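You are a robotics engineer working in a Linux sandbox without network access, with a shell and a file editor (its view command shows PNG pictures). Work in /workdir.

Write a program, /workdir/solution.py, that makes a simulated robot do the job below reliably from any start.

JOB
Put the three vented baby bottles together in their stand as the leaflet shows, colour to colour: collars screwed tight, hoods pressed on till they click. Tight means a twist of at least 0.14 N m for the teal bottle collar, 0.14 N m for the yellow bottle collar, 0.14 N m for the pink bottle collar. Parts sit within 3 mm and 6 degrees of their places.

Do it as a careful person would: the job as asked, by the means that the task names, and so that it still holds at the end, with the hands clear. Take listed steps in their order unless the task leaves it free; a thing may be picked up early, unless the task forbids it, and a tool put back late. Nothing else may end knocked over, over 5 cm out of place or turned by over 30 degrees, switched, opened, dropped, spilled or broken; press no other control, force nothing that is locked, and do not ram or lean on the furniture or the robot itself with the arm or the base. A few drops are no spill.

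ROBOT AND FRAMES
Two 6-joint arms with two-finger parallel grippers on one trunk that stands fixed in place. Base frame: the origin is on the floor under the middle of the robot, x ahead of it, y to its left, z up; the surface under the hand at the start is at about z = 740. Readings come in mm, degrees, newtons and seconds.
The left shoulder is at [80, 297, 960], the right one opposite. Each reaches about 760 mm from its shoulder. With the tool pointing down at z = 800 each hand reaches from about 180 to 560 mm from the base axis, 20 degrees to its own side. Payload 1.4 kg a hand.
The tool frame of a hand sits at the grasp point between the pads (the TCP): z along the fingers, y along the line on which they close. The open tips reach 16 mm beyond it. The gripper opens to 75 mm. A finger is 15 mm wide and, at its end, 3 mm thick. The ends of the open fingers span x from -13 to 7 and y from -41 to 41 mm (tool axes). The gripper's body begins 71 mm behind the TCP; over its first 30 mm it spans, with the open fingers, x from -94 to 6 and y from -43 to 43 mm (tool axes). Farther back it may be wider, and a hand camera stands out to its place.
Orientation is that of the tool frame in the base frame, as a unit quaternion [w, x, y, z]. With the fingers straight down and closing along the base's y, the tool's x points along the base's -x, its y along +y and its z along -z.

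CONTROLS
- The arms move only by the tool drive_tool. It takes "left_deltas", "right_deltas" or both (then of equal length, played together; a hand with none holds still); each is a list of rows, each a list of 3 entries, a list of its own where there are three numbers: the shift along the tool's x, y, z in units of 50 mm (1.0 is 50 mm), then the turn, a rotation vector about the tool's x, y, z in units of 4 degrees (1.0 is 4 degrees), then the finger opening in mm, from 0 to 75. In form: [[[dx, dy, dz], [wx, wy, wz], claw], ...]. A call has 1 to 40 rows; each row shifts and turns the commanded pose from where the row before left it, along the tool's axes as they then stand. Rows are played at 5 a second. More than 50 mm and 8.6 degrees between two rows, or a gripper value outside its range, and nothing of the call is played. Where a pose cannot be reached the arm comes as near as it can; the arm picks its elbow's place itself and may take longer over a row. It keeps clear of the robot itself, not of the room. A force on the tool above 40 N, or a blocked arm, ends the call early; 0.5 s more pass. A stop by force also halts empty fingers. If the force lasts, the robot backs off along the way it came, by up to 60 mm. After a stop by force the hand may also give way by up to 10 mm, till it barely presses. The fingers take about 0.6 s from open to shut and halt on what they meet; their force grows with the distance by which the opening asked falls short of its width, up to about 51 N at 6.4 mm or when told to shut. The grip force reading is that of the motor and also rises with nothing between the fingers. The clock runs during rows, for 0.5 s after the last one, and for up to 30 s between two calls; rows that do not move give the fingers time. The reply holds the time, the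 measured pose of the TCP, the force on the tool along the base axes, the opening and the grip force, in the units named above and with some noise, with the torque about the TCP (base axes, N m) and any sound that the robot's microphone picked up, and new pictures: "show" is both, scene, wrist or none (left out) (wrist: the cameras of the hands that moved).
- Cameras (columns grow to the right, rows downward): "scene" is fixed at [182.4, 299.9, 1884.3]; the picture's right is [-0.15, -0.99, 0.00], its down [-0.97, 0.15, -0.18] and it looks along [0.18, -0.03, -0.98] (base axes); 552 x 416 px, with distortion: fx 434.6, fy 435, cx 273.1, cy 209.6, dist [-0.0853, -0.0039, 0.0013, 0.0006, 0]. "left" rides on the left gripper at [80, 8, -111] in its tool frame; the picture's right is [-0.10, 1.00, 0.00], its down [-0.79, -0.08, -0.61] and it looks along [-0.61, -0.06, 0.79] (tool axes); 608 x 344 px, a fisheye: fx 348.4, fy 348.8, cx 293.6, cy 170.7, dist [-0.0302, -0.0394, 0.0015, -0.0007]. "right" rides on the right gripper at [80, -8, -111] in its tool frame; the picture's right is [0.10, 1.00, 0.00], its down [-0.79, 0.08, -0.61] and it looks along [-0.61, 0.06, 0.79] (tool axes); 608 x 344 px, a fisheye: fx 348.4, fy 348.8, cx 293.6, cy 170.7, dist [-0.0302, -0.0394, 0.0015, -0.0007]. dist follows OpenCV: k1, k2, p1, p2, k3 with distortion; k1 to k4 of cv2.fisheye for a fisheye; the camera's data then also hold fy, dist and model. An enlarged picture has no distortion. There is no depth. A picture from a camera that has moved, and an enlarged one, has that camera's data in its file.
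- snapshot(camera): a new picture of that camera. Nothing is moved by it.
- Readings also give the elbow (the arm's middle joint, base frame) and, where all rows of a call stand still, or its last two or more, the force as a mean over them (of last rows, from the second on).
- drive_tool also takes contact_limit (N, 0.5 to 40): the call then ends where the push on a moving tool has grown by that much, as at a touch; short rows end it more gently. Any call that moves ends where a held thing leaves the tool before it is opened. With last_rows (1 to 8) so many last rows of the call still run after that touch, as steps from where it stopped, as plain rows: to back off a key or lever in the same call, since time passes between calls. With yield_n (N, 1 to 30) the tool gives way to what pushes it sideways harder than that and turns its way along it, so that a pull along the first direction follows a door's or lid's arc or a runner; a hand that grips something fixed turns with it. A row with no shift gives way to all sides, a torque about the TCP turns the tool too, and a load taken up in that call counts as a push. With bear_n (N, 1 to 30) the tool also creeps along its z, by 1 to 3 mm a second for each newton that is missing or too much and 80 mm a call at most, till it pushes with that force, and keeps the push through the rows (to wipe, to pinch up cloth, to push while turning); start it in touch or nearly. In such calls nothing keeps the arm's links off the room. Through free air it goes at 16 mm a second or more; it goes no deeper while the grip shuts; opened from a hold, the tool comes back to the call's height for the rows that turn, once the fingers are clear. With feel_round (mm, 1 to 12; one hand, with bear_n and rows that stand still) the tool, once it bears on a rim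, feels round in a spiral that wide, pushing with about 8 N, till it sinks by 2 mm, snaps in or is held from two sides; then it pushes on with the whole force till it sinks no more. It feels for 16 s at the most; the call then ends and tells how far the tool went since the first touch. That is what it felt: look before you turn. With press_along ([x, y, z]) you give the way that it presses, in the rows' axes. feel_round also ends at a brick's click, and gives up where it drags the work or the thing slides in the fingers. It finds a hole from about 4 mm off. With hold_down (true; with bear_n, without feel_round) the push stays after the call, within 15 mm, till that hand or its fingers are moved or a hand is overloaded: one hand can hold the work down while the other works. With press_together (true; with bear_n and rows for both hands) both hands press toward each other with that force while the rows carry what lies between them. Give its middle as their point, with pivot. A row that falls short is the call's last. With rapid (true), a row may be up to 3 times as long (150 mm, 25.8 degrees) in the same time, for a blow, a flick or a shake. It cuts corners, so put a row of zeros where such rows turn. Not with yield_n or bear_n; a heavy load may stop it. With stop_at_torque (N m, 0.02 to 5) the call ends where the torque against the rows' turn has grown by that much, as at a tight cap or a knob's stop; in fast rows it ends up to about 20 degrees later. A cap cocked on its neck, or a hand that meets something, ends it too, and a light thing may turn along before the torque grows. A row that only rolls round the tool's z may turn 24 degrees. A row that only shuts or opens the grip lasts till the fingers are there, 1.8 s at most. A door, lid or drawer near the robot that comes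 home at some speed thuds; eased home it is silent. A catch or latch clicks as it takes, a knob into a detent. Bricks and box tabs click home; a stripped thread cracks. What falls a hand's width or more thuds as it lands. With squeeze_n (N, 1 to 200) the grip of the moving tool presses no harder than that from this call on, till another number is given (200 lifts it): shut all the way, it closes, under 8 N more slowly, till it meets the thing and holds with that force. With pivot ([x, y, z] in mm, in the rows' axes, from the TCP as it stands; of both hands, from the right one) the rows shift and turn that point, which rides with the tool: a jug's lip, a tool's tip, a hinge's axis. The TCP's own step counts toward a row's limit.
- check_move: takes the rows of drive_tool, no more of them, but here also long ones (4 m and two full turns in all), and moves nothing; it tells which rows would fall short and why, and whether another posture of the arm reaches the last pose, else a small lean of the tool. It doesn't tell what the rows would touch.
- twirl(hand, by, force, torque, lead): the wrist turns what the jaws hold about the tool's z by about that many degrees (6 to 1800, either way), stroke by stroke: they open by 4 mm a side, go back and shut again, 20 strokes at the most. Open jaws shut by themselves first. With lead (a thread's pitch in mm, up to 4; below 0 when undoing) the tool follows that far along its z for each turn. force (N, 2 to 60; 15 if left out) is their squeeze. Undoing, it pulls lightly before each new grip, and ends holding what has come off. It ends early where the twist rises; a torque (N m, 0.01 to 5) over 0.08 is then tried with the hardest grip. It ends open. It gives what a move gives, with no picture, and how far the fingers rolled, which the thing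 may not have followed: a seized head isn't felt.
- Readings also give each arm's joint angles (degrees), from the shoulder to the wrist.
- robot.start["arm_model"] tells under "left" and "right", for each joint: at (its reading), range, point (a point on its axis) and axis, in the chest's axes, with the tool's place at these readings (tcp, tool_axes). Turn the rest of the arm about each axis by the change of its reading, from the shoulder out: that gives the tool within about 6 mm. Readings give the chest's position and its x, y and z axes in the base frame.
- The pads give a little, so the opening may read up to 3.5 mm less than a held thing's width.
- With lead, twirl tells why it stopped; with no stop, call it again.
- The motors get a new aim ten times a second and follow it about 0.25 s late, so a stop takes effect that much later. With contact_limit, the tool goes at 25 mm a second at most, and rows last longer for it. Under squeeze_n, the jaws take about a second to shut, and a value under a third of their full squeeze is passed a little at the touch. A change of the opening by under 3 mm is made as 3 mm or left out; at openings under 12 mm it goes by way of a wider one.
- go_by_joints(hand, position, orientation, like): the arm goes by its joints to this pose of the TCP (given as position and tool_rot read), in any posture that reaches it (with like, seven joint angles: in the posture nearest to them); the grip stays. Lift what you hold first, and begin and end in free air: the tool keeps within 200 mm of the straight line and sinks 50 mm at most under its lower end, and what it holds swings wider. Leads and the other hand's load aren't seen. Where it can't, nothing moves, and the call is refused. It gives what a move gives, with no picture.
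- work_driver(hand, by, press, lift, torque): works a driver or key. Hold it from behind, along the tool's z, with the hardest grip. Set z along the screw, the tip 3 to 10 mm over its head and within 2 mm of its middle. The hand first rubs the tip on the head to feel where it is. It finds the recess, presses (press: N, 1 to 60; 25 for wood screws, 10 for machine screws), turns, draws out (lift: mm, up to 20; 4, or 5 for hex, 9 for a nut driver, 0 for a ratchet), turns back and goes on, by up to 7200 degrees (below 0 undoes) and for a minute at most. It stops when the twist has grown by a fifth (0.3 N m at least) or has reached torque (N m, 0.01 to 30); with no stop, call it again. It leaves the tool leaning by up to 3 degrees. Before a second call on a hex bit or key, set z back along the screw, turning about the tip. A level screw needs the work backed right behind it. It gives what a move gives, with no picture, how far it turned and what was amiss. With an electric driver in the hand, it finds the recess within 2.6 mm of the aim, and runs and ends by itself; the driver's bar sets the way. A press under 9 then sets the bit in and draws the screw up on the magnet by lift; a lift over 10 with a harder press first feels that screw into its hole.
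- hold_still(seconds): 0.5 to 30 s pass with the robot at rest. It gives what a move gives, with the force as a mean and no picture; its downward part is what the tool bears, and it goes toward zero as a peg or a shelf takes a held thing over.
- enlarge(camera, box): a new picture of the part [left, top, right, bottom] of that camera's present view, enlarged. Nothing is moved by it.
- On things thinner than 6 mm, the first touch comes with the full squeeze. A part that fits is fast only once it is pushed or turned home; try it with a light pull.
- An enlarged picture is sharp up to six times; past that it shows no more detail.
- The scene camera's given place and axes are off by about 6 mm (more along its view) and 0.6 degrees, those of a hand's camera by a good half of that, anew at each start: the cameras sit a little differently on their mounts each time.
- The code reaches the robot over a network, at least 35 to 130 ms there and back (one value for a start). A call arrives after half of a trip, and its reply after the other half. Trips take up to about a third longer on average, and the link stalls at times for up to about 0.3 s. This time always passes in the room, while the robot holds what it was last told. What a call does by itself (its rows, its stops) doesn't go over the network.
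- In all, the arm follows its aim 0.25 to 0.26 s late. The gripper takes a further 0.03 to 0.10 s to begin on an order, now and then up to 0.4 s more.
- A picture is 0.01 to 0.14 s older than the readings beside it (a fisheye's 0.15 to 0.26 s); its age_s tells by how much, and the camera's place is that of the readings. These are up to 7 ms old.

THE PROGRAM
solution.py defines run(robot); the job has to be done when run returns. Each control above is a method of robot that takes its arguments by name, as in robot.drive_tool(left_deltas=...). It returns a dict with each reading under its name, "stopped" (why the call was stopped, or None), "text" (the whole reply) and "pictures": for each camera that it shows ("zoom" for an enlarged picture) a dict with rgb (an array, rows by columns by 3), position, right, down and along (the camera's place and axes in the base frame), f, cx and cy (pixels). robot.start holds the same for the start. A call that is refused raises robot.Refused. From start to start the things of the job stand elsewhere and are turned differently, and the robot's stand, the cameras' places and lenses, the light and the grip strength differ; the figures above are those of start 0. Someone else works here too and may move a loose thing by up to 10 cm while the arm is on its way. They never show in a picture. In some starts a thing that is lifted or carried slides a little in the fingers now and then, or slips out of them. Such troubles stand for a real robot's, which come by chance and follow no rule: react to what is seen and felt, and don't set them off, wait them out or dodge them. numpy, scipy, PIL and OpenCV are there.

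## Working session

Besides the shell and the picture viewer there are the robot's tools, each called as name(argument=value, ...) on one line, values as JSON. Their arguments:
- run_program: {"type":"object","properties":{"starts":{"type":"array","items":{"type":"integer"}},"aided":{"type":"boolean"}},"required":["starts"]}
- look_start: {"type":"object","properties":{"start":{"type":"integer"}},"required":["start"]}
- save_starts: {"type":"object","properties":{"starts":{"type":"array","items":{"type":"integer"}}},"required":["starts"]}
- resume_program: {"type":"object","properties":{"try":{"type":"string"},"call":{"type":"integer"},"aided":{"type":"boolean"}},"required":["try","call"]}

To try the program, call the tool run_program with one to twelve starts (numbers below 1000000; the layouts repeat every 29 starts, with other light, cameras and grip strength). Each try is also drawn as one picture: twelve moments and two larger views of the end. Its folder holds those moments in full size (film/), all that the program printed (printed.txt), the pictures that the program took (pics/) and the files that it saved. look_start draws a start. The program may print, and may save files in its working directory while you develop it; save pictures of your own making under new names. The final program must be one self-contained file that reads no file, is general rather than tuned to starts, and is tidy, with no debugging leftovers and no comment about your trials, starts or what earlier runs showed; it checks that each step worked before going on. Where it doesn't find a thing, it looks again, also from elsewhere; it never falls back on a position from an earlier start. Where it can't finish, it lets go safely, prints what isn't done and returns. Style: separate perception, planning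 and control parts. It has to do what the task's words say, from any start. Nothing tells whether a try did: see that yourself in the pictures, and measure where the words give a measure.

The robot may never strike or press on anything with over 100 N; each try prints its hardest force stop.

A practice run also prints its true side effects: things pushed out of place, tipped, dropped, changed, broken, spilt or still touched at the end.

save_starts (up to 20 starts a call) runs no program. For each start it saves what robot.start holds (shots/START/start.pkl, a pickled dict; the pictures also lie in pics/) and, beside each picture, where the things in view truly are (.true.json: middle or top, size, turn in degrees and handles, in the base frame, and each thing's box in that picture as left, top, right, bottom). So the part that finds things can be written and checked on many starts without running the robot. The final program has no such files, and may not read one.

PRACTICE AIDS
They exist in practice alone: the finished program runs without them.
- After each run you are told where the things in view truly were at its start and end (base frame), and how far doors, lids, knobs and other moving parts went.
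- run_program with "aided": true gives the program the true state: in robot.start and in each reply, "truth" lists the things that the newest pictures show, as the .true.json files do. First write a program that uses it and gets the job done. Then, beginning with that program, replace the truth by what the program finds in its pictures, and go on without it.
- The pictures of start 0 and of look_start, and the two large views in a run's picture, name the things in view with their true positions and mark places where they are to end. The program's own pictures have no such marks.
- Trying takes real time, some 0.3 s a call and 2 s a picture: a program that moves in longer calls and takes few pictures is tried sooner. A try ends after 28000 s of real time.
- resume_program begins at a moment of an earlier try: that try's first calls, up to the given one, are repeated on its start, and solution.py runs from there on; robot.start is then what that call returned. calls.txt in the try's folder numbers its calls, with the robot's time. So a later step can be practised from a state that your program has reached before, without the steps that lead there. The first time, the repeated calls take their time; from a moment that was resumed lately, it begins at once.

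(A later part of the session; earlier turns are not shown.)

```bash
cd /workdir && cat src/f_planning.py src/g_control.py
```

```text
# ======================================================================================
# Planning: how to hold each part, which arm takes it, and the ways between the things.
# ======================================================================================

class Setback(Exception):
    """A step did not work out; the job looks again and retries it."""


LEANS = np.array([-30, -20, -10, 0, 8, 15, 22, 28, 34, 40, 45, 49, 52, 55, 64]) * DEG
APPROACH = 75.0
HEADROOM = 14.0
PARKED = {"left": np.array([65, -35, 130, 70, 0, 0]) * DEG, "right": np.array([-12, -35, 130, 70, 0, 0]) * DEG}
WAITING = {"left": np.array([25, -12, 108, 72, 0, 0]) * DEG, "right": np.array([-5, -12, 108, 72, 0, 0]) * DEG}
LOOKOUTS = {"left": np.array([(25, -25, 130, 60, 0, -15), (-5, -15, 115, 75, 0, 20), (-45, -25, 130, 60, 0, 0),
                              (-25, 0, 110, 70, 12, -25), (10, -35, 130, 70, 0, 0)]) * DEG,
            "right": np.array([(10, -25, 130, 60, 0, 15), (45, -25, 130, 60, 0, -10), (25, 0, 110, 70, -12, 25),
                               (0, -35, 130, 70, 0, 0)]) * DEG}

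Move = collections.namedtuple("Move", "cost side part held spot")
Move.__doc__ = "An arm takes a part so that it sits as held in the tool's frame; spot is a stopover on the table, if any."


def opening_for(part):
    return min(HANDLING[part.kind].width + 18, WIDEST)


def in_hand(part, lean, height=None):
    """A part in the frame of the tool that pinches it with this lean against its axis."""
    axis = UP @ tool_axes(0, lean)
    height = height or HANDLING[part.kind].grip + 2 * ramp(lean, 35 * DEG, 52 * DEG)
    return part.moved(PINCH - axis * height, axis)


def centred(held):
    """A part in the tool's frame, once the closing fingers have brought it square and to their middle."""
    height, axis = (PINCH - held.foot) @ held.axis, unit(held.axis * [1, 0, 1])
    return held.moved(held.at(height) * [1, 0, 1] - height * axis, axis)


def carrying(held, place, axes, spins=0.0):
    """The tool's pose nearest to these axes that has the held part at a place, then spun round the part's axis."""
    frame = place.axes()
    axes = frame @ rot_z(spins) @ frame.T @ swing(axes @ held.axis, place.axis) @ axes
    return place.foot - axes @ held.foot, axes


def way_out(place, axes):
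    """The shift that takes a part clear of the table or of what it sits in."""
    if place.foot[2] < TABLE + 4 or place.axis[2] < 0.9:
        return HEADROOM * UP - 20 * axes[..., 2]
    return (HEADROOM + HANDLING[place.kind].entry) * UP


def filled(corners, spacing):
    """Points on all lines between the corners of a convex body."""
    share = np.linspace(0, 1, 40)[:, None, None, None]
    points = (corners[:, None] * share + corners * (1 - share)).reshape(-1, 3)
    return points[np.unique(np.round(points / spacing), axis=0, return_index=True)[1]]


def box(low, high):
    return np.array(list(itertools.product(*zip(low, high))), float)


@functools.lru_cache(maxsize=None)
def hand_points(side, opening):
    """Points on the fingers, the gripper's body and its camera, in the tool's frame."""
    finger = np.vstack([filled(piece, spacing) for piece, spacing in zip(FINGER_PIECES, (3, 9, 22))])
    camera = np.array([87, -8 * SIDES[side], -124])
    return np.vstack([(finger + [0, opening / 2, 0]) * [1, sign, 1] for sign in (-1, 1)] + [
        filled(box((-74, -30, -230), (-14, 30, -90)), 30), camera + filled(box([-12] * 3, [12] * 3), 12) @ rot_y(38 * DEG),
        np.linspace((0, 0, -125), camera, 10)])


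def strain(q):
    """How awkward postures are: near a joint's limit or with the wrist far round."""
    margin = freedom(q)
    cost = (8 * DEG / np.maximum(margin, DEG)) ** 2 + (q[..., 4] / (45 * DEG)) ** 2 + (q[..., 5] / (110 * DEG)) ** 2
    return np.where(margin > 2.5 * DEG, cost, np.inf)


class Terrain:
    """How high things stand over each spot of the table, grown by several margins."""

    CELL, CORNER, SIZE = 2.0, np.array([60.0, -700.0]), np.array([440, 780])
    MARGINS = np.array([0, 2, 4, 7, 11, 16, 24])
    PENALTIES = np.array([300, 50, 16, 6, 2.2, 0.8, 0.25, 0])

    def __init__(self, points, wall):
        heights = np.zeros(self.SIZE, np.float32)
        np.maximum.at(heights, self.cells(points), points[:, 2])
        x, y = self.CORNER[:, None, None] + self.CELL * np.indices(self.SIZE)
        heights[(x < 165) & (np.abs(y) < 425)] = 895
        heights[np.hypot(x - 60, np.abs(y) - 300) < 62] = 1010
        heights[(y < wall) | (x > 900) | (x > 790) & (y < -280)] = 1200
        discs = (cv2.getStructuringElement(cv2.MORPH_ELLIPSE, (m // 2 * 2 + 1,) * 2) for m in self.MARGINS)
        self.levels = np.dstack([cv2.dilate(heights, disc) + m for disc, m in zip(discs, self.MARGINS.tolist())])

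    def cells(self, points):
        index = np.clip(((points[..., :2] - self.CORNER) / self.CELL + 0.5).astype(int), 0, self.SIZE - 1)
        return index[..., 0], index[..., 1]

    def crowding(self, points, table_weights=1.0):
        """A cost for each set of points that grows as it nears something."""
        kept = (points[..., 2:] > self.levels[self.cells(points)]).all(-2).sum(-1)
        over_table = np.searchsorted(self.MARGINS, ((points[..., 2] - TABLE) * table_weights).min(-1))
        return self.PENALTIES[np.minimum(kept, over_table)]

    def cost(self, cloud, tcps, axes):
        """The crowding of points in a tool's frame at some poses; the fingertips may come close to the table."""
        return self.crowding(tcps[..., None, :] + cloud @ axes.swapaxes(-1, -2), 1 + 11 * ramp(cloud[:, 2], -30, 0))

    def sight_cost(self, eyes, point):
        """A cost for each eye whose line of sight to a point is cut."""
        lines = point + unit(eyes - point)[..., None, :] * np.arange(45, 260, 6)[:, None]
        return np.minimum(self.crowding(lines, 9.0), 20) / 4


class Planner:
    """Chooses grips, stopovers and routes from what the eyes know."""

    RAISE = np.array([0, -1, 0, 0.8, 0, 0]) * DEG
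    SPINS = np.arange(360, 0, -6) * DEG
    DIRECT = 22.0

    def __init__(self, eyes, arms):
        self.eyes, self.arms, self.wall = eyes, arms, -470.0

    def terrain(self, without=None, more=()):
        """The terrain of all things but a part itself and those on one plumb line with it."""
        bodies = self.eyes.atlas.bodies + self.eyes.stacked()
        self.wall = min([self.wall] + [body.foot[1] - 110 for body in bodies if self.eyes.merits.get(body, 0) > 2])
        plates = [well.at(8) + r * heading(np.arange(120) * 3 * DEG) for well in self.eyes.known("well") for r in (36, 45)]
        bodies = [body for body in bodies if without is None or flat_distance(body.middle(), without.middle()) > 12]
        return Terrain(np.vstack([np.zeros((1, 3)), *plates, *more]
                                 + [thing.points(2.5) for thing in bodies + self.eyes.slabs]), self.wall)

    def cloud(self, arm):
        hand = hand_points(arm.side, round(arm.gap))
        return np.vstack([hand, arm.held.points(8)]) if arm.held else hand

    def spin_costs(self, side, held, place, terrain, and_ways=True):
        """The cost of holding a part at a place at each spin, and of the ways to and from there."""
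        model, cloud = self.arms[side].model, hand_points(side, opening_for(held))
        tcps, axes = carrying(held, place, np.eye(3), self.SPINS)
        poses = np.array([tcps + way_out(place, axes)] + [tcps - k * APPROACH * axes[..., 2] for k in (0, 0.4, 1)]
                         if and_ways else [tcps])
        costs = strain(model.joints(poses, axes)).max(0)
        fit = np.isfinite(costs)
        if fit.any():
            costs[fit] += terrain.cost(cloud, poses[:, fit], axes[fit]).max(0)
            costs[fit] += terrain.sight_cost(poses[-1, fit] + axes[fit] @ model.mount()[0], place.at(HANDLING[held.kind].grip))
        return costs, axes

    def stance(self, side, held, place, terrain=None):
        """The least cost of having a held part at a place, and the tool's axes for it."""
        costs, axes = self.spin_costs(side, held, place, terrain or self.terrain(place))
        return costs.min(), axes[costs.argmin()]

    def grips(self, place, terrain=None):
        """For each arm and lean, the cost of holding a part at this place."""
        terrain = terrain or self.terrain(place)
        return np.array([[self.stance(side, in_hand(place, lean), place, terrain)[0] for lean in LEANS] for side in SIDES])

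    def move(self, part, at_start, at_end, spot=None):
        costs = at_start + at_end + ((LEANS - 12 * DEG) / (25 * DEG)) ** 2
        arm, lean = np.unravel_index(costs.argmin(), costs.shape)
        return Move(costs.min(), list(SIDES)[arm], part, in_hand(part, LEANS[lean]), spot)

    def free_spots(self, part, terrain, count):
        """Upright places for a part on free table, the roomiest and most central first."""
        spots = np.array(list(itertools.product(range(270, 531, 20), range(-240, 461, 20), [TABLE])))
        costs = np.hypot(spots[:, 0] - 370, spots[:, 1] * 0.6) / 50
        for radius, height, weight in ((28, 1, 1), (50, 1, 0.01), (75, 50, 0.01), (110, 60, 0.005)):
            disc = np.vstack([heading(np.arange(24) * 15 * DEG) * radius * k for k in (1, 0.5)])
            costs += weight * terrain.crowding(spots[:, None] + disc + height * UP, 99.0)
        chosen = []
        for spot in spots[np.argsort(costs)]:
            if len(chosen) < count and all(flat_distance(spot, other.foot) > 45 for other in chosen):
                chosen.append(part.moved(spot, UP))
        return chosen

    def best_move(self, errands):
        """The best first move for any of the errands (part, seat, added cost), by way of a stopover if need be."""
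        grips = functools.lru_cache(maxsize=None)(self.grips)
        direct = []
        for part, seat, extra in errands:
            direct.append((self.move(part, grips(part), grips(seat) + extra), seat))
        best = min(direct, key=lambda pair: pair[0].cost)
        if best[0].cost > self.DIRECT:
            part, seat, extra = min(errands, key=lambda errand: grips(errand[0]).min() + grips(errand[1]).min() + errand[2])
            terrain = self.terrain(part)
            for spot in self.free_spots(part, terrain, 6):
                onward = self.move(spot, grips(spot, terrain), grips(seat)).cost + extra + 6
                best = min(best, (self.move(part, grips(part), grips(spot, terrain) + onward, spot), seat),
                           key=lambda pair: pair[0].cost)
        if best[0].cost > 200:
            raise Setback(f"no way to take the {best[0].part}")
        return best

    def stopover(self, arm):
        """A place on the table for the part in an arm's hand."""
        terrain = self.terrain()
        return min(self.free_spots(arm.held, terrain, 14), key=lambda spot: self.stance(arm.side, arm.held, spot, terrain)[0])

    def stroke(self, side, held, place, terrain):
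        """The widest clockwise turn round a part's axis: its cost, the tool's axes at its start, and its angle."""
        costs, axes = self.spin_costs(side, held, place, terrain, and_ways=False)
        best = (np.inf, axes[0], 0)
        for steps in (25, 20, 16, 13, 10, 8, 6, 4):
            worst = np.max([np.roll(costs, -k) for k in range(steps + 1)], axis=0) + 60 / steps
            best = min(best, (worst.min(), axes[worst.argmin()], steps * 6 * DEG), key=lambda choice: choice[0])
        return best

    def screwing(self, collar):
        """The arm, the grip, the first axes and the angle of the strokes that run a collar down in the stand."""
        terrain, choices = self.terrain(collar), []
        for side, lean in itertools.product(SIDES, LEANS[LEANS > 0]):
            held = in_hand(collar, lean)
            cost, axes, angle = self.stroke(side, held, collar, terrain)
            choices.append((cost + ((lean - 14 * DEG) / (15 * DEG)) ** 2, side, held, axes, angle))
        best = min(choices, key=lambda choice: choice[0])
        if best[0] > 200:
            raise Setback(f"no way to turn the {collar}")
        return best[1:]

    def meeting(self, arm, helper):
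        """Where an arm holds a bottle out for its helper: the place, the arm's axes and stroke, the helper's grip and axes."""
        terrain, choices, s = self.terrain(), [], SIDES[arm.side]
        held = in_hand(arm.held, 90 * DEG, 32)
        for x, y, z, bearing, tilt in itertools.product((340, 390), (20, 70), (900, 940, 980), (55, 80), (50, 65)):
            axis = UP * np.cos(tilt * DEG) - heading(s * bearing * DEG) * np.sin(tilt * DEG)
            place = arm.held.moved(np.array([x, -s * y, z]) - axis * HANDLING["capped"].grip, axis)
            cost, axes, angle = self.stroke(arm.side, arm.held, place, terrain)
            costs, helper_axes = self.spin_costs(helper.side, held, place, terrain)
            cost += costs.min() + 3 * terrain.crowding(place.points(8) - 12 * UP) + z / 60
            choices.append((cost, place, axes, angle, held, helper_axes[costs.argmin()]))
        return min(choices, key=lambda choice: choice[0])[1:]

    def vantages(self, arm, body, near):
        """Postures from which a hand's camera sees a part from well above, the best first; near is where it goes next."""
        point = body.at(0.7 * body.shape.height)
        bearing = np.arctan2(*(point - arm_base(arm.side))[1::-1])
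        turns, leans, aside, far = np.array(list(itertools.product(
            np.arange(-60, 61, 20) * DEG, np.arange(-25, 46, 14) * DEG, (-0.36, 0.36) if arm.held else (0,),
            (260, 320, 400)))).T
        axes = tool_axes(bearing + turns, leans)
        eyes = point - far[:, None] * (axes @ unit(np.c_[np.full(len(far), -0.42), aside, np.ones(len(far))])[..., None])[..., 0]
        tcps = eyes - axes @ arm.model.mount()[0]
        q, terrain = arm.model.joints(tcps, axes), self.terrain()
        costs = (strain(q) + 3 * terrain.cost(self.cloud(arm), tcps - 15 * UP, axes) + 2 * self.terrain(body).sight_cost(eyes, point)
                 + far / 80 + np.maximum(900 - tcps[:, 2], 0) / 8 + np.nan_to_num(np.abs(q - near).max(1)) + leans ** 2)
        return q[np.argsort(costs)[:np.isfinite(costs).sum()]]

    def route(self, arm, goal, more=()):
        """A path of joint angles to a goal that rises over whatever is in the way."""
        if not freedom(goal) > 0:
            raise Setback("a place is out of reach")
        paths = []
        for first, last in itertools.product((0, 4, 9, 15, 23), repeat=2):
            corners = np.clip([arm.q, arm.q + first * self.RAISE, goal + last * self.RAISE, goal], JOINT_LOW, JOINT_HIGH)
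            legs = np.vstack([np.linspace(a, b, n) for a, b, n in zip(corners, corners[1:], (6, 24, 6))])
            paths.append(np.vstack([(legs[:-2] + legs[1:-1] + legs[2:]) / 3, goal]))
        tcps, axes = arm.model.tool(np.array(paths))
        crowding = self.terrain(more=more).cost(self.cloud(arm), tcps - 10 * UP, axes)
        steps = np.linalg.norm(np.diff(tcps, axis=1, prepend=tcps[:, :1]), axis=2)
        return paths[(steps * (1 + 6 * crowding)).sum(1).argmin()]


# ======================================================================================
# Control, part 1: two soft arms with friction in their joints.
# ======================================================================================

class Rig:
    """The link to the robot: keeps both arms' readings up to date and notes what is heard."""

    def __init__(self, robot, models):
        self.robot, self.heard = robot, ""
        self.arms = {side: Arm(self, models[side], robot.start) for side in SIDES}

    def drive(self, arm, rows, **options):
        try:
            reply = self.robot.drive_tool(**{arm.side + "_deltas": rows}, **options)
        except self.robot.Refused as refusal:
            raise Setback("a move was refused") from refusal
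        self.heard += " ".join(line for line in reply["text"].splitlines() if line.startswith("heard"))
        for each in self.arms.values():
            each.read(reply)
        if reply["stopped"] or "out of reach" in reply["text"]:
            self.aim_anew(reply)
            raise Setback(reply["stopped"] or "the arm can't get there")

    def aim_anew(self, reply):
        """After a call that has ended early, the rows go on from where the hands are."""
        for side, arm in self.arms.items():
            if reply["stopped"] or f"{side} hand out of reach" in reply["text"]:
                arm.aim = forward(side, arm.q)
            if f"{side} hand out of reach" in reply["text"]:
                with contextlib.suppress(self.robot.Refused):
                    arm.read(self.robot.go_by_joints(hand=side, position=reply[side + "_position"],
                                                     orientation=reply[side + "_tool_rot"]))


class Arm:
    """Drives one arm in joint space. Each joint's aim leads the joint by what its friction takes."""

    STIFFNESS = np.array([80.0, 80.0, 80.0, 10.0, 10.0, 10.0])
    FRICTION = np.array([0.45, 0.55, 0.98, 1.14, 0.95, 0.9]) * DEG
    FRICTION_BY_LOAD = np.array([0, 0.12, 0, 0.11, 0, 0]) * DEG
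    SAG = np.array([0, -0.32, -0.15, -0.03, 0, 0]) * DEG
    LAG = np.array([0, 0, 0, 0.09, 0.09, 0.09])
    LEAST_STEP = np.array([0.03, 0.03, 0.03, 0.06, 0.08, 0.15]) * DEG
    PLAY = 0.12 * DEG
    FINE = [0, 1, 3]
    RUN_UP = np.array([0.45, -1.2, 0, -1.0, 0, 0]) * DEG

    def __init__(self, rig, model, readings):
        self.rig, self.side, self.model = rig, model.side, model
        self.read(readings)
        self.aim, self.claw = forward(self.side, self.q), self.gap
        self.slack, self.held = np.zeros(6), None

    def read(self, reply):
        side, s = self.side, SIDES[self.side]
        j = reply[side + "_joint angles"]
        q = np.array([s * j[0], j[1], j[3], j[4], s * (j[5] - 90), s * j[6]]) * DEG
        shifts = jacobian(side, q)[:3]
        missing = np.array(reply[side + "_position"]) - forward(side, q)[0]
        self.q = q + shifts.T @ np.linalg.solve(shifts @ shifts.T + np.eye(3) * (0.2 / (0.03 * DEG)) ** 2, missing)
        self.gap = float(np.clip(reply[side + "_finger_gap"], 0, WIDEST))
        self.force = np.array(reply[side + "_wrist_force"])
        self.moment = np.array(reply[side + "_moment"])

    def pose(self):
        return self.model.tool(self.q, self.slack)

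    def where(self, spot):
        """Where a spot that rides with the tool is."""
        tcp, axes = self.pose()
        return tcp + axes @ spot

    def play(self, aims):
        """Sends joint aims as rows of tool steps, one aim to a row unless the step is too long."""
        rows, poses = [], []
        tcp, axes = self.aim
        for goal, goal_axes in zip(*forward(self.side, np.array(aims))):
            shift, spin = goal - tcp, turn_of(axes.T @ goal_axes)
            parts = int(max(np.linalg.norm(shift) / 49, np.linalg.norm(spin) / (8.5 * DEG))) + 1
            for _ in range(parts):
                rows.append([(axes.T @ shift / parts / 50).tolist(), (spin / parts / (4 * DEG)).tolist(), self.claw])
                tcp, axes = tcp + shift / parts, axes @ turn(spin / parts)
                poses.append((tcp, axes))
        for first in range(0, len(rows), 40):
            self.rig.drive(self, rows[first:first + 40])
            self.aim = poses[first:first + 40][-1]

    def follow(self, path, push=0.0):
        """Takes the joints along a path, a point to a row, while the hand pushes down with this force."""
        if (freedom(np.array(path)) < -2 * DEG).any():
            raise Setback("the way leads out of reach")
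        aims, leads, at, way = [], [], self.q, np.zeros(6)
        for q, force in zip(path, np.broadcast_to(push, len(path))):
            going = np.abs(q - at) > self.LEAST_STEP
            way, step = np.where(going, np.sign(q - at), way), np.where(going, q - at, 0)
            at, self.slack = at + step, np.clip(self.slack + step / self.PLAY, -1, 1)
            tcp, axes = forward(self.side, q)
            load = jacobian(self.side, q, tcp + axes @ PINCH)[2] * -force / 1000
            aims.append(at + self.SAG + load / self.STIFFNESS)
            leads.append(way * (self.FRICTION + self.FRICTION_BY_LOAD * np.abs(weight_torques(self.side, q))))
        speeds = np.gradient(np.array([self.q, *path, path[-1]]), 0.2, axis=0)[1:-1]
        self.play([*(np.array(aims) + leads + speeds * self.LAG), *(aims[-1] + k * leads[-1] for k in (1, 0.5))])

    def travel(self, path, pace=34.0, push=0.0):
        """Goes along a fine path of joint angles at about pace mm to a row, starting and ending gently."""
        path = np.array([self.q, *path])
        tcps, axes = forward(self.side, path)
        turns = np.arccos(np.clip(((axes[1:] * axes[:-1]).sum((1, 2)) - 1) / 2, -1, 1))
        steps = np.maximum(np.linalg.norm(np.diff(tcps, axis=0), axis=1) / pace, turns / (6 * DEG))
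        lengths = np.r_[0, np.cumsum(np.nan_to_num(steps))]
        count = int(lengths[-1] + 4)
        speed = np.minimum(np.minimum(np.arange(count) + 1, (count - np.arange(count)) ** 2 / 5), 3)
        marks = lengths[-1] * np.cumsum(speed) / speed.sum()
        self.follow(np.array([np.interp(marks, lengths, angles) for angles in path.T]).T, push)

    def glide(self, tcp, axes, pace=12.0):
        """Takes the pinch point along a straight line; where it must, the tool leans outward to stay within reach."""
        start, start_axes = self.where(PINCH), self.pose()[1]
        share = np.linspace(0, 1, 9)[1:, None]
        turns = Rotation.from_rotvec(share * turn_of(axes @ start_axes.T)).as_matrix() @ start_axes
        leans = Rotation.from_rotvec(np.arange(20)[:, None] * -DEG * rot_z(self.q[0])[:, 1]).as_matrix()[:, None] @ turns
        slack = np.clip(self.slack + np.nan_to_num(self.model.joints(tcp, axes) - self.q) / self.PLAY, -1, 1)
        q = self.model.joints(start + (tcp + axes @ PINCH - start) * share - leans @ PINCH, leans, slack)
        self.travel(q[(freedom(q) > DEG).argmax(0), np.arange(len(share))], pace)

    def fine_step(self, spot, goal):
        """The turns of base, shoulder and pitch joint that take a spot of the tool to a goal, and their levers."""
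        step, levers = np.zeros((2, 6))
        for _ in range(3):
            tcp, axes = self.model.tool(self.q + step, self.slack)
            rates = jacobian(self.side, self.q + step, forward(self.side, self.q + step)[0] + axes @ spot)[:3, self.FINE]
            step[self.FINE] += np.linalg.solve(rates, goal - tcp - axes @ spot)
            levers[self.FINE] = np.linalg.norm(rates, axis=0)
        return step, levers

    def settle(self, spot, goal, across, height=np.inf):
        """Repeats a short run-up with each joint that friction has left off its mark; tells whether any was.

        With no tolerance in height the shoulder stays, so that sinking is all that is left to do.
        """
        steer = np.zeros(6)
        for attempt in range(8):
            step, levers = self.fine_step(spot, goal)
            off = np.abs(step) * levers > [across, height, 1, across, 1, 1]
            if not off.any():
                break
            steer += 0.4 * step * off * (attempt > 0)
            play = (-np.sign(self.RUN_UP) - self.slack) * self.model.errors[ArmModel.PLAY]
            self.follow([self.q + off * (step + play + steer + k * self.RUN_UP) for k in (0.7, 1, 1, 0.6, 0.3, 0.1, 0)])
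        return attempt > 0

    def sink(self, spot, height):
        """Lowers a spot of the tool to a height by the shoulder alone, which keeps it on a known arc."""
        step = np.zeros(6)
        step[1] = (height - self.where(spot)[2]) / jacobian(self.side, self.q, self.where(spot))[2, 1]
        self.follow([self.q + k * step for k in (0.25, 0.5, 0.7, 0.85, 0.95, 1)])

    def orbit(self, centre, axis, angle, push=0.0, advance=0.0, start=None):
        """Turns the hand clockwise round an axis through its pinch point, from its present axes or from start."""
        share = np.linspace(0, 1, int(abs(angle) / (5 * DEG)) + 2)[1:, None]
        axes = Rotation.from_rotvec(-share * angle * axis).as_matrix() @ (self.pose()[1] if start is None else start)
        self.travel(self.model.joints(centre - share * advance * axis - axes @ PINCH, axes), push=push)

    def grip(self, opening, squeeze=None):
        self.claw = float(min(opening, WIDEST))
        self.rig.drive(self, [[[0, 0, 0], [0, 0, 0], self.claw]] * 2, **({"squeeze_n": squeeze} if squeeze else {}))
```

```bash
cd /workdir && cat src/b_vision.py
```

```text
# ======================================================================================
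# Perception, part 1: pictures, the shapes of the parts, and fitting the one to the other.
# ======================================================================================

class View:
    """A picture and the pose of the camera that took it."""

    def __init__(self, picture):
        self.rgb = picture["rgb"]
        self.size = np.array(self.rgb.shape[1::-1])
        self.focal = np.array([picture["f"], picture.get("fy", picture["f"])])
        self.centre = np.array([picture["cx"], picture["cy"]])
        self.lens, self.distortion = picture.get("model"), picture.get("dist")
        self.eye = np.array(picture["position"], float)
        u, _, v = np.linalg.svd(np.array([picture["right"], picture["down"], picture["along"]]).T)
        self.axes = u @ v
        self.lab = cv2.cvtColor(self.rgb.astype(np.float32) / 255, cv2.COLOR_RGB2Lab)
        self.hidden = np.zeros(self.rgb.shape[:2], np.float32)
        self._slopes = self._palette = None

    def project(self, points):
        return self.project_own((np.asarray(points, float) - self.eye) @ self.axes)

    def project_own(self, points):
        """Pixels of points given in the camera's own axes."""
        xy = points[..., :2] / np.maximum(points[..., 2:], 1e-3)
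        r2, k = (xy ** 2).sum(-1, keepdims=True), self.distortion
        if self.lens == "fisheye":
            r = np.sqrt(r2) + 1e-9
            t = np.minimum(np.arctan(r), 1.25)
            xy = xy / r * t * (1 + t ** 2 * (k[0] + t ** 2 * (k[1] + t ** 2 * (k[2] + t ** 2 * k[3]))))
        elif self.lens == "radial":
            r2, x, y = np.minimum(r2, 1.5), xy[..., :1], xy[..., 1:]
            xy = xy * (1 + r2 * (k[0] + r2 * (k[1] + r2 * k[4]))) + np.concatenate(
                [2 * k[2] * x * y + k[3] * (r2 + 2 * x * x), k[2] * (r2 + 2 * y * y) + 2 * k[3] * x * y], -1)
        return xy * self.focal + self.centre

    def shift(self, step):
        self.eye, self.axes = self.eye + step[:3], turn(step[3:]) @ self.axes

    def shows(self, pixels, margin=0):
        return ((pixels >= margin) & (pixels <= self.size - 1 - margin)).all(-1)

    def clear(self, pixels, margin=0):
        """Whether these pixels are in the picture and not covered by the robot."""
        return self.shows(pixels, margin) & (sample(self.hidden, pixels) < 0.1)

    def pixel_size(self, point):
        return np.linalg.norm(point - self.eye) / self.focal[0]

    def pull(self, points, normals):
        """How far each point's pixel moves along its normal for 1 mm along the three axes."""
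        moved = self.project(points[:, None] + 0.01 * np.eye(3)) - self.project(points)[:, None]
        return np.einsum("nij,nj->ni", moved, normals) / 0.01

    def leverage(self, edges):
        """How far each edge's pixel moves across the edge for a shift and a turn of the camera."""
        pull = self.pull(edges.points, edges.across)
        return -np.hstack([pull, np.cross(edges.points - self.eye, pull)])

    def slopes(self):
        if self._slopes is None:
            smooth = cv2.GaussianBlur(self.lab, (0, 0), 1.2)
            self._slopes = cv2.Sobel(smooth, cv2.CV_32F, 1, 0) / 8, cv2.Sobel(smooth, cv2.CV_32F, 0, 1) / 8
        return self._slopes

    def palette(self):
        self._palette = self._palette or Palette(self)
        return self._palette

    def hide(self, corners, margin):
        """Marks the convex body with these corners as covering the picture."""
        between = np.linspace(0, 1, 5)[:, None, None, None]
        points = (corners[:, None] * between + corners[None] * (1 - between)).reshape(-1, 3)
        points = points[(points - self.eye) @ self.axes[:, 2] > 10]
        if len(points):
            hull = cv2.convexHull(np.clip(self.project(points), -3000, 3000).astype(np.int32))
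            cv2.fillConvexPoly(self.hidden, hull, 1.0)
            cv2.polylines(self.hidden, [hull], True, 1.0, 2 * margin + 1)


def sample(image, pixels):
    """The image's values at pixels of any array shape."""
    flat = np.asarray(pixels, np.float32).reshape(-1, 2)
    padded = np.zeros((len(flat) // 1024 + 1, 1024, 2), np.float32)
    padded.reshape(-1, 2)[:len(flat)] = flat
    values = cv2.remap(image, padded, None, cv2.INTER_LINEAR, borderMode=cv2.BORDER_REPLICATE)
    return values.reshape((-1,) + image.shape[2:])[:len(flat)].reshape(pixels.shape[:-1] + image.shape[2:])


INNER, SMOOTH, CREASE = -1, 0, 1


class Shape:
    """A solid of revolution. Its profile runs (radius, height, kind of corner) out, up and in again."""

    def __init__(self, profile):
        profile = np.array(profile, float)
        self.corners, self.kinds = profile[:, :2], profile[:, 2]
        self.radius, self.height = self.corners.max(0)
        self.sides = np.roll(self.corners, -1, 0) - self.corners
        self.normals = unit(self.sides[:, ::-1] * [1, -1])
        section = np.zeros((int(self.height * 4) + 12, int(self.radius * 4) + 12), np.uint8)
        cv2.fillPoly(section, [np.round((self.corners * 4 + [0, 4]) * 16).astype(np.int32)], 1, shift=4)
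        self.section = cv2.erode(section, np.ones((3, 3), np.uint8), borderType=cv2.BORDER_REPLICATE) > 0

    def contains(self, points):
        column = (np.hypot(points[..., 0], points[..., 1]) * 4 + 0.5).astype(int)
        row = (points[..., 2] * 4 + 4.5).astype(int)
        return self.section[np.clip(row, 0, len(self.section) - 1), np.minimum(column, self.section.shape[1] - 1)]

    def edges(self, eye, spacing):
        """Points, tangents and normals of the edges that face the eye, and which of them are outline."""
        away, bearing = np.hypot(eye[0], eye[1]) + 1e-9, np.arctan2(eye[1], eye[0])
        rows = []
        for i, (r, h) in enumerate(self.corners):
            if self.kinds[i] == INNER:
                continue
            count = max(8, int(2 * np.pi * r / spacing))
            angles = (np.arange(count) + 0.5) * 2 * np.pi / count
            below, above = (n[0] * (away * np.cos(angles) - r) + n[1] * (eye[2] - h) > 0
                            for n in (self.normals[i - 1], self.normals[i]))
            keep = (below ^ above) | (below & above & (self.kinds[i] == CREASE))
            normal = unit(self.normals[i - 1] + self.normals[i])
            rows += [(r, h, a, *normal, 0, 1, 0, outline) for a, outline in zip(angles[keep], (below ^ above)[keep])]
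            normal, side = self.normals[i], self.sides[i]
            if self.kinds[(i + 1) % len(self.kinds)] != INNER and normal[0] > 0.05:
                cosine = (normal[0] * r - normal[1] * (eye[2] - h)) / (normal[0] * away)
                count = int(np.linalg.norm(side) / spacing + 0.7) if abs(cosine) < 1 else 0
                rows += [(*(self.corners[i] + side * (k + 0.5) / count), sign * np.arccos(cosine), *normal,
                          side[0], 0, side[1], 1) for k in range(count) for sign in (-1, 1)]
        r, h, angle, normal_out, normal_up, along_out, along_round, along_up, outline = np.array(rows).T[..., None]
        out = np.hstack([np.cos(angle + bearing), np.sin(angle + bearing), 0 * angle])
        tangents = unit(along_out * out + along_round * np.cross(UP, out) + along_up * UP)
        return r * out + h * UP, tangents, normal_out * out + normal_up * UP, outline[:, 0] > 0


SHAPES = {
    "well": Shape([(0, 0, INNER), (31, 0, INNER), (31, 7, CREASE), (31, 31.2, CREASE), (30.2, 32, SMOOTH),
                   (28.2, 32, SMOOTH), (26.8, 30, CREASE), (26.8, 8, CREASE), (0, 8, INNER)]),
    "bottle": Shape([(0, 0, INNER), (23.1, 0, SMOOTH), (26, 2.8, SMOOTH), (26.05, 74, CREASE), (26.1, 79.5, CREASE),
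                     (23.8, 87.1, SMOOTH), (19.4, 92.1, SMOOTH), (19.8, 96.2, SMOOTH), (20, 105, SMOOTH),
                     (19.4, 108, CREASE), (17, 108, CREASE), (17, 92, INNER), (24, 80, INNER), (24, 3, INNER),
                     (0, 3, INNER)]),
    "vent": Shape([(0, 0, INNER), (3.9, 0, SMOOTH), (4, 67, CREASE), (14.6, 67, SMOOTH), (16.4, 69, SMOOTH),
                   (16.4, 72, CREASE), (19, 72, SMOOTH), (19, 74, CREASE), (13, 74, SMOOTH), (13, 76.5, CREASE),
                   (12, 77.5, SMOOTH), (7, 77.5, SMOOTH), (7, 85.9, CREASE), (6, 87, SMOOTH), (0, 87, INNER)]),
    "teat": Shape([(0, 0, INNER), (19.1, 0, SMOOTH), (19.1, 2, CREASE), (15.2, 2, CREASE), (15.4, 12, SMOOTH),
                   (13.7, 19.1, SMOOTH), (8, 25.2, SMOOTH), (5, 29.9, SMOOTH), (5.7, 35.7, SMOOTH),
                   (4.6, 38.4, SMOOTH), (3.5, 39.8, SMOOTH), (0, 40, INNER)]),
    "collar": Shape([(21, 0, INNER), (24.6, 0, SMOOTH), (24.6, 13.8, CREASE), (22.6, 13.8, SMOOTH),
                     (22.6, 18.8, CREASE), (21.3, 20, SMOOTH), (16, 20.1, CREASE), (16, 17, INNER), (21, 17, INNER)]),
    "capped": Shape([(0, 0, INNER), (23.1, 0, SMOOTH), (26, 2.8, SMOOTH), (26.05, 74, CREASE), (26.1, 79.5, CREASE),
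                     (23.8, 87.1, SMOOTH), (19.4, 92.1, SMOOTH), (19.8, 96, SMOOTH), (24.6, 96, CREASE),
                     (24.6, 109.8, CREASE), (22.6, 109.8, SMOOTH), (22.6, 114.8, CREASE), (21.3, 116, SMOOTH),
                     (15.3, 116, CREASE), (15.4, 122, SMOOTH), (13.7, 129.1, SMOOTH), (8, 135.2, SMOOTH),
                     (5, 139.9, SMOOTH), (5.7, 145.7, SMOOTH), (3.5, 149.8, SMOOTH), (0, 150, INNER)]),
    "hood": Shape([(0, 0, INNER), (25.2, 0, SMOOTH), (25.1, 21.7, SMOOTH), (23.5, 32, SMOOTH), (18.5, 40.3, SMOOTH),
                   (11.1, 44.4, SMOOTH), (0, 45, INNER)]),
}


class Body:
    """A part with its place: the middle of its foot and the direction of its axis.

    A well also has a stack: the parts that are in it, placed relative to its foot.
    """

    def __init__(self, kind, colour, foot, axis=UP, stack=()):
        self.kind, self.colour, self.shape, self.stack = kind, colour, SHAPES[kind], stack
        self.foot, self.axis = np.array(foot, float), np.array(axis, float)

    def __repr__(self):
        return f"{self.colour} {self.kind}" if self.colour else self.kind

    def at(self, height):
        return self.foot + self.axis * height

    def middle(self):
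        return self.at(self.shape.height / 2)

    def axes(self):
        return swing(UP, self.axis)

    def moved(self, foot, axis=None):
        return Body(self.kind, self.colour, foot, self.axis if axis is None else axis, self.stack)

    def carried(self, origin, axes):
        """This body, given in a frame, in the coordinates in which that frame is given."""
        return self.moved(origin + axes @ self.foot, axes @ self.axis)

    def within(self, origin, axes):
        return self.moved((self.foot - origin) @ axes, self.axis @ axes)

    def contents(self):
        return [part.moved(self.foot + part.foot) for part in self.stack]

    def points(self, spacing):
        """Points all over the surface."""
        outer = self.shape.corners[self.shape.kinds != INNER]
        profile = np.vstack([np.linspace(a, b, int(np.linalg.norm(b - a) / spacing) + 1, endpoint=False)
                             for a, b in zip(outer, outer[1:])] + [outer[-1:]])
        out = heading(np.linspace(0, 2 * np.pi, int(2 * np.pi * self.shape.radius / spacing), endpoint=False))
        return self.foot + (profile[:, :1, None] * out + profile[:, 1:, None] * UP).reshape(-1, 3) @ self.axes().T

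    def screens(self, points, eye):
        """Which of the points this body hides from the eye."""
        rays, to_middle = unit(eye - points), self.middle() - points
        bound = np.hypot(self.shape.radius, self.shape.height / 2)
        nearest = (to_middle * rays).sum(1)
        crossing = ((to_middle ** 2).sum(1) - nearest ** 2 < bound ** 2) & (nearest > -bound)
        if crossing.any():
            steps, axes = nearest[crossing, None] + np.arange(-bound, bound), self.axes()
            trail = ((points[crossing] - self.foot) @ axes)[:, None] + steps[..., None] * (rays[crossing] @ axes)[:, None]
            crossing[crossing] = (self.shape.contains(trail) & (steps > 0.5)).any(1)
        return crossing


class Edges:
    """Points on edges in space, with their pixels and their directions in a view."""

    def __init__(self, view, points, tangents, outward, outline):
        self.points, self.outline = points, outline
        self.pixels = view.project(points)
        self.along = unit(view.project(points + 0.1 * tangents) - self.pixels)
        across = self.along[:, ::-1] * [1, -1]
        flipped = ((view.project(points + 0.1 * outward) - self.pixels) * across).sum(1) < 0
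        self.across = np.where(flipped[:, None], -across, across)

    @staticmethod
    def of(view, body, others=(), spacing=4.0, unscreened=False, squash=np.eye(3)):
        """The edges of a body that a view can show, some pixels apart; squash is how a grip deforms it."""
        axes = body.axes()
        points, tangents, outward, outline = body.shape.edges((view.eye - body.foot) @ axes,
                                                              spacing * view.pixel_size(body.middle()))
        points, tangents, outward = points @ axes.T, tangents @ axes.T @ squash, outward @ axes.T
        probes, points = body.foot + points + 0.3 * outward, body.foot + points @ squash
        seen = unscreened | view.clear(view.project(points), 3) & ((points - view.eye) @ view.axes[:, 2] > 20)
        for screen in (body, *body.contents(), *others):
            seen[seen] = ~screen.screens(probes[seen], view.eye)
        return Edges(view, points[seen], tangents[seen], outward[seen], outline[seen])

    def __len__(self):
        return len(self.points)

    def only(self, chosen):
        part = copy.copy(self)
        vars(part).update({name: values[chosen] for name, values in vars(self).items()})
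        return part

    @staticmethod
    def joined(parts):
        whole = copy.copy(parts[0])
        vars(whole).update({name: np.concatenate([vars(part)[name] for part in parts]) for name in vars(whole)})
        return whole

    def match(self, view, reach):
        """For each point, how far off the picture's edge lies (pixels) and how plain that edge is (0 to 1)."""
        steps = np.arange(-reach - 1.5, reach + 1.51, 0.5)
        lines = self.pixels[:, None] + steps[:, None] * self.across[:, None]
        colours = sum(sample(view.lab, lines + k * self.along[:, None]) for k in (-1, 0, 1)) / 3
        slope, steps = np.linalg.norm(colours[:, 4:] - colours[:, :-4], axis=2), steps[2:-2]
        peaks = (slope[:, 1:-1] >= slope[:, :-2]) & (slope[:, 1:-1] > slope[:, 2:])
        merit = peaks * np.sqrt(slope[:, 1:-1]) * np.exp(-0.5 * (steps[1:-1] / reach) ** 2)
        best, each = merit.argmax(1) + 1, np.arange(len(self))
        before, peak, after = slope[each, best - 1], slope[each, best], slope[each, best + 1]
        offsets = steps[best] + 0.25 * (before - after) / np.minimum(before - 2 * peak + after, -1e-6)
        return np.clip(offsets, -reach, reach), np.clip((peak - 2.5) / 8, 0, 1) * (merit.max(1) > 0)

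    def evidence(self, view, pixels):
        """The mean strength (0 to 1) of the picture's edges across these edges, were they at these pixels."""
        slope_x, slope_y = (sample(s, pixels) for s in view.slopes())
        across = np.linalg.norm(slope_x * self.across[:, :1] + slope_y * self.across[:, 1:], axis=-1)
        along = np.linalg.norm(slope_x * self.along[:, :1] + slope_y * self.along[:, 1:], axis=-1)
        weights = np.where(self.outline, 1.0, 0.5)
        return (np.clip(across - along, 0, 4) * view.clear(pixels)) @ weights / (4 * weights.sum())


def robust_step(design, offsets, weights, scale, prior, prior_pull):
    """One outlier-proof least-squares step; returns it and the information that the data gave."""
    step = np.zeros(design.shape[1])
    for _ in range(4):
        trusted = weights / (1 + ((offsets - design @ step) / scale) ** 2)
        information = design.T @ (design * trusted[:, None])
        step = np.linalg.solve(information + prior, design.T @ (trusted * offsets) + prior @ prior_pull)
    return step, information


class Fit:
    """A body fitted to a view. quality is the share of its outline that the picture bears out."""

    def __init__(self, view, guess, others=(), spread=(3, 3, 3), sway=0.0, reaches=(5, 3, 2, 1.5), pivot=None,
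                 squash=np.eye(3)):
        self.body, self.quality, self.count, self.shown = guess.moved(guess.foot), 0.0, 0, 0.0
        prior, total = np.diag(1 / np.r_[spread, np.full(3, max(sway, 1e-5))] ** 2), np.zeros(6)
        pivot = guess.shape.height / 2 if pivot is None else pivot
        for reach in reaches:
            edges = Edges.of(view, self.body, others, squash=squash)
            if edges.outline.sum() < 8:
                return
            offsets, weights = edges.match(view, reach)
            pull, centre = view.pull(edges.points, edges.across), self.body.at(pivot)
            design = np.hstack([pull, np.cross(edges.points - centre, pull)])
            step, self.information = robust_step(design, offsets, weights * np.where(edges.outline, 1, 0.4),
                                                 reach / 3, prior, -total)
            total += step
            axis = turn(step[3:]) @ self.body.axis
            self.body = guess.moved(centre + step[:3] - axis * pivot, axis)
        agrees = (np.abs(offsets - design @ step) < 0.8) * np.minimum(2 * weights, 1)
        self.count, self.quality = int(edges.outline.sum()), float(agrees[edges.outline].mean())
        self.shown = self.count / Edges.of(view, self.body, unscreened=True).outline.sum()

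    def scatter(self, view):
        """The covariance of the fitted middle: what the edges leave open plus what the shape may be off."""
        ray = self.body.middle() - view.eye
        return (np.linalg.inv(self.information[:3, :3] + 1e-3 * np.eye(3)) / self.quality ** 2
                + np.outer(ray, ray) * 0.008 ** 2 + np.eye(3) * (0.15 + 0.3 * view.pixel_size(view.eye + ray)) ** 2)


def mosaic(tiles):
    """One picture put together from enlarged pictures of the same camera."""
    f = min(tile["f"] for tile in tiles)
    corners = np.array([(np.array(corner) - [tile["cx"], tile["cy"]]) * f / tile["f"] for tile in tiles
                        for corner in ((0, 0), tile["rgb"].shape[1::-1])])
    centre, size = -corners.min(0), np.ptp(corners, axis=0).astype(int)
    rgb = np.zeros((size[1], size[0], 3), np.uint8)
    for tile in tiles:
        scale = f / tile["f"]
        warp = np.c_[np.eye(2) * scale, centre - np.array([tile["cx"], tile["cy"]]) * scale]
        cv2.warpAffine(tile["rgb"], warp, tuple(size), rgb, cv2.INTER_LINEAR, cv2.BORDER_TRANSPARENT)
    return dict(tiles[0], rgb=rgb, f=f, cx=centre[0], cy=centre[1])


FINGER_OUTLINE = np.array([(7, 23.8, -50.9), (6.8, 16.6, -32.7), (6.9, 10.1, -17.7), (6.6, 7.5, -10.4),
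                           (6.7, 2.9, 15.3), (7, 1.8, 15.9), (6, 0, 16.1), (-4.3, 0, 15.9), (-17.6, 0, 1),
                           (-37.4, 1.4, -20.7)])
FINGER_PIECES = [np.array(corners, float) for corners in (
    [(7, 0, 16), (7, 2.8, 16), (-4.3, 0, 16), (7, 7.5, -10), (-27, 0, -10), (7, 0, -10)],
    [(7, 7.5, -10), (-27, 0, -10), (7, 0, -10), (7, 27, -56), (7, 0, -56), (-66, 0, -50)],
    [(8, 28, -54), (8, -50, -62), (-92, -50, -62), (-92, 28, -54), (8, 28, -90), (8, -50, -90)])]


def hide_fingers(view, tcp, axes, gap):
    for side in (-1, 1):
        for piece in FINGER_PIECES:
            view.hide(tcp + ((piece + [0, gap / 2, 0]) * [1, side, 1]) @ axes.T, 3)


def fit_mount(view, gap):
    """Moves a view that is posed in its tool's frame until the open fingers fit; returns the information gained."""
    sides = [(a + (b - a) * t, b - a) for a, b in zip(FINGER_OUTLINE, FINGER_OUTLINE[1:])
             for t in np.arange(0.8, np.linalg.norm(b - a), 1.6) / np.linalg.norm(b - a)]
    points, tangents = np.array(sides).transpose(1, 0, 2) + [[[0, gap / 2, 0]], [[0, 0, 0]]]
    points, tangents = np.vstack([points, points * [1, -1, 1]]), unit(np.vstack([tangents, tangents * [1, -1, 1]]))
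    prior, total = np.diag(1 / ArmModel.SPREAD[ArmModel.MOUNT] ** 2), np.zeros(6)
    for reach in (20, 14, 10, 6, 4, 2, 2):
        edges = Edges(view, points, tangents, tangents, np.ones(len(points), bool))
        offsets, weights = edges.match(view, reach)
        step, information = robust_step(view.leverage(edges), offsets, weights * view.shows(edges.pixels, 3),
                                        reach / 3, prior, -total)
        view.shift(step)
        total += step
    return information
```

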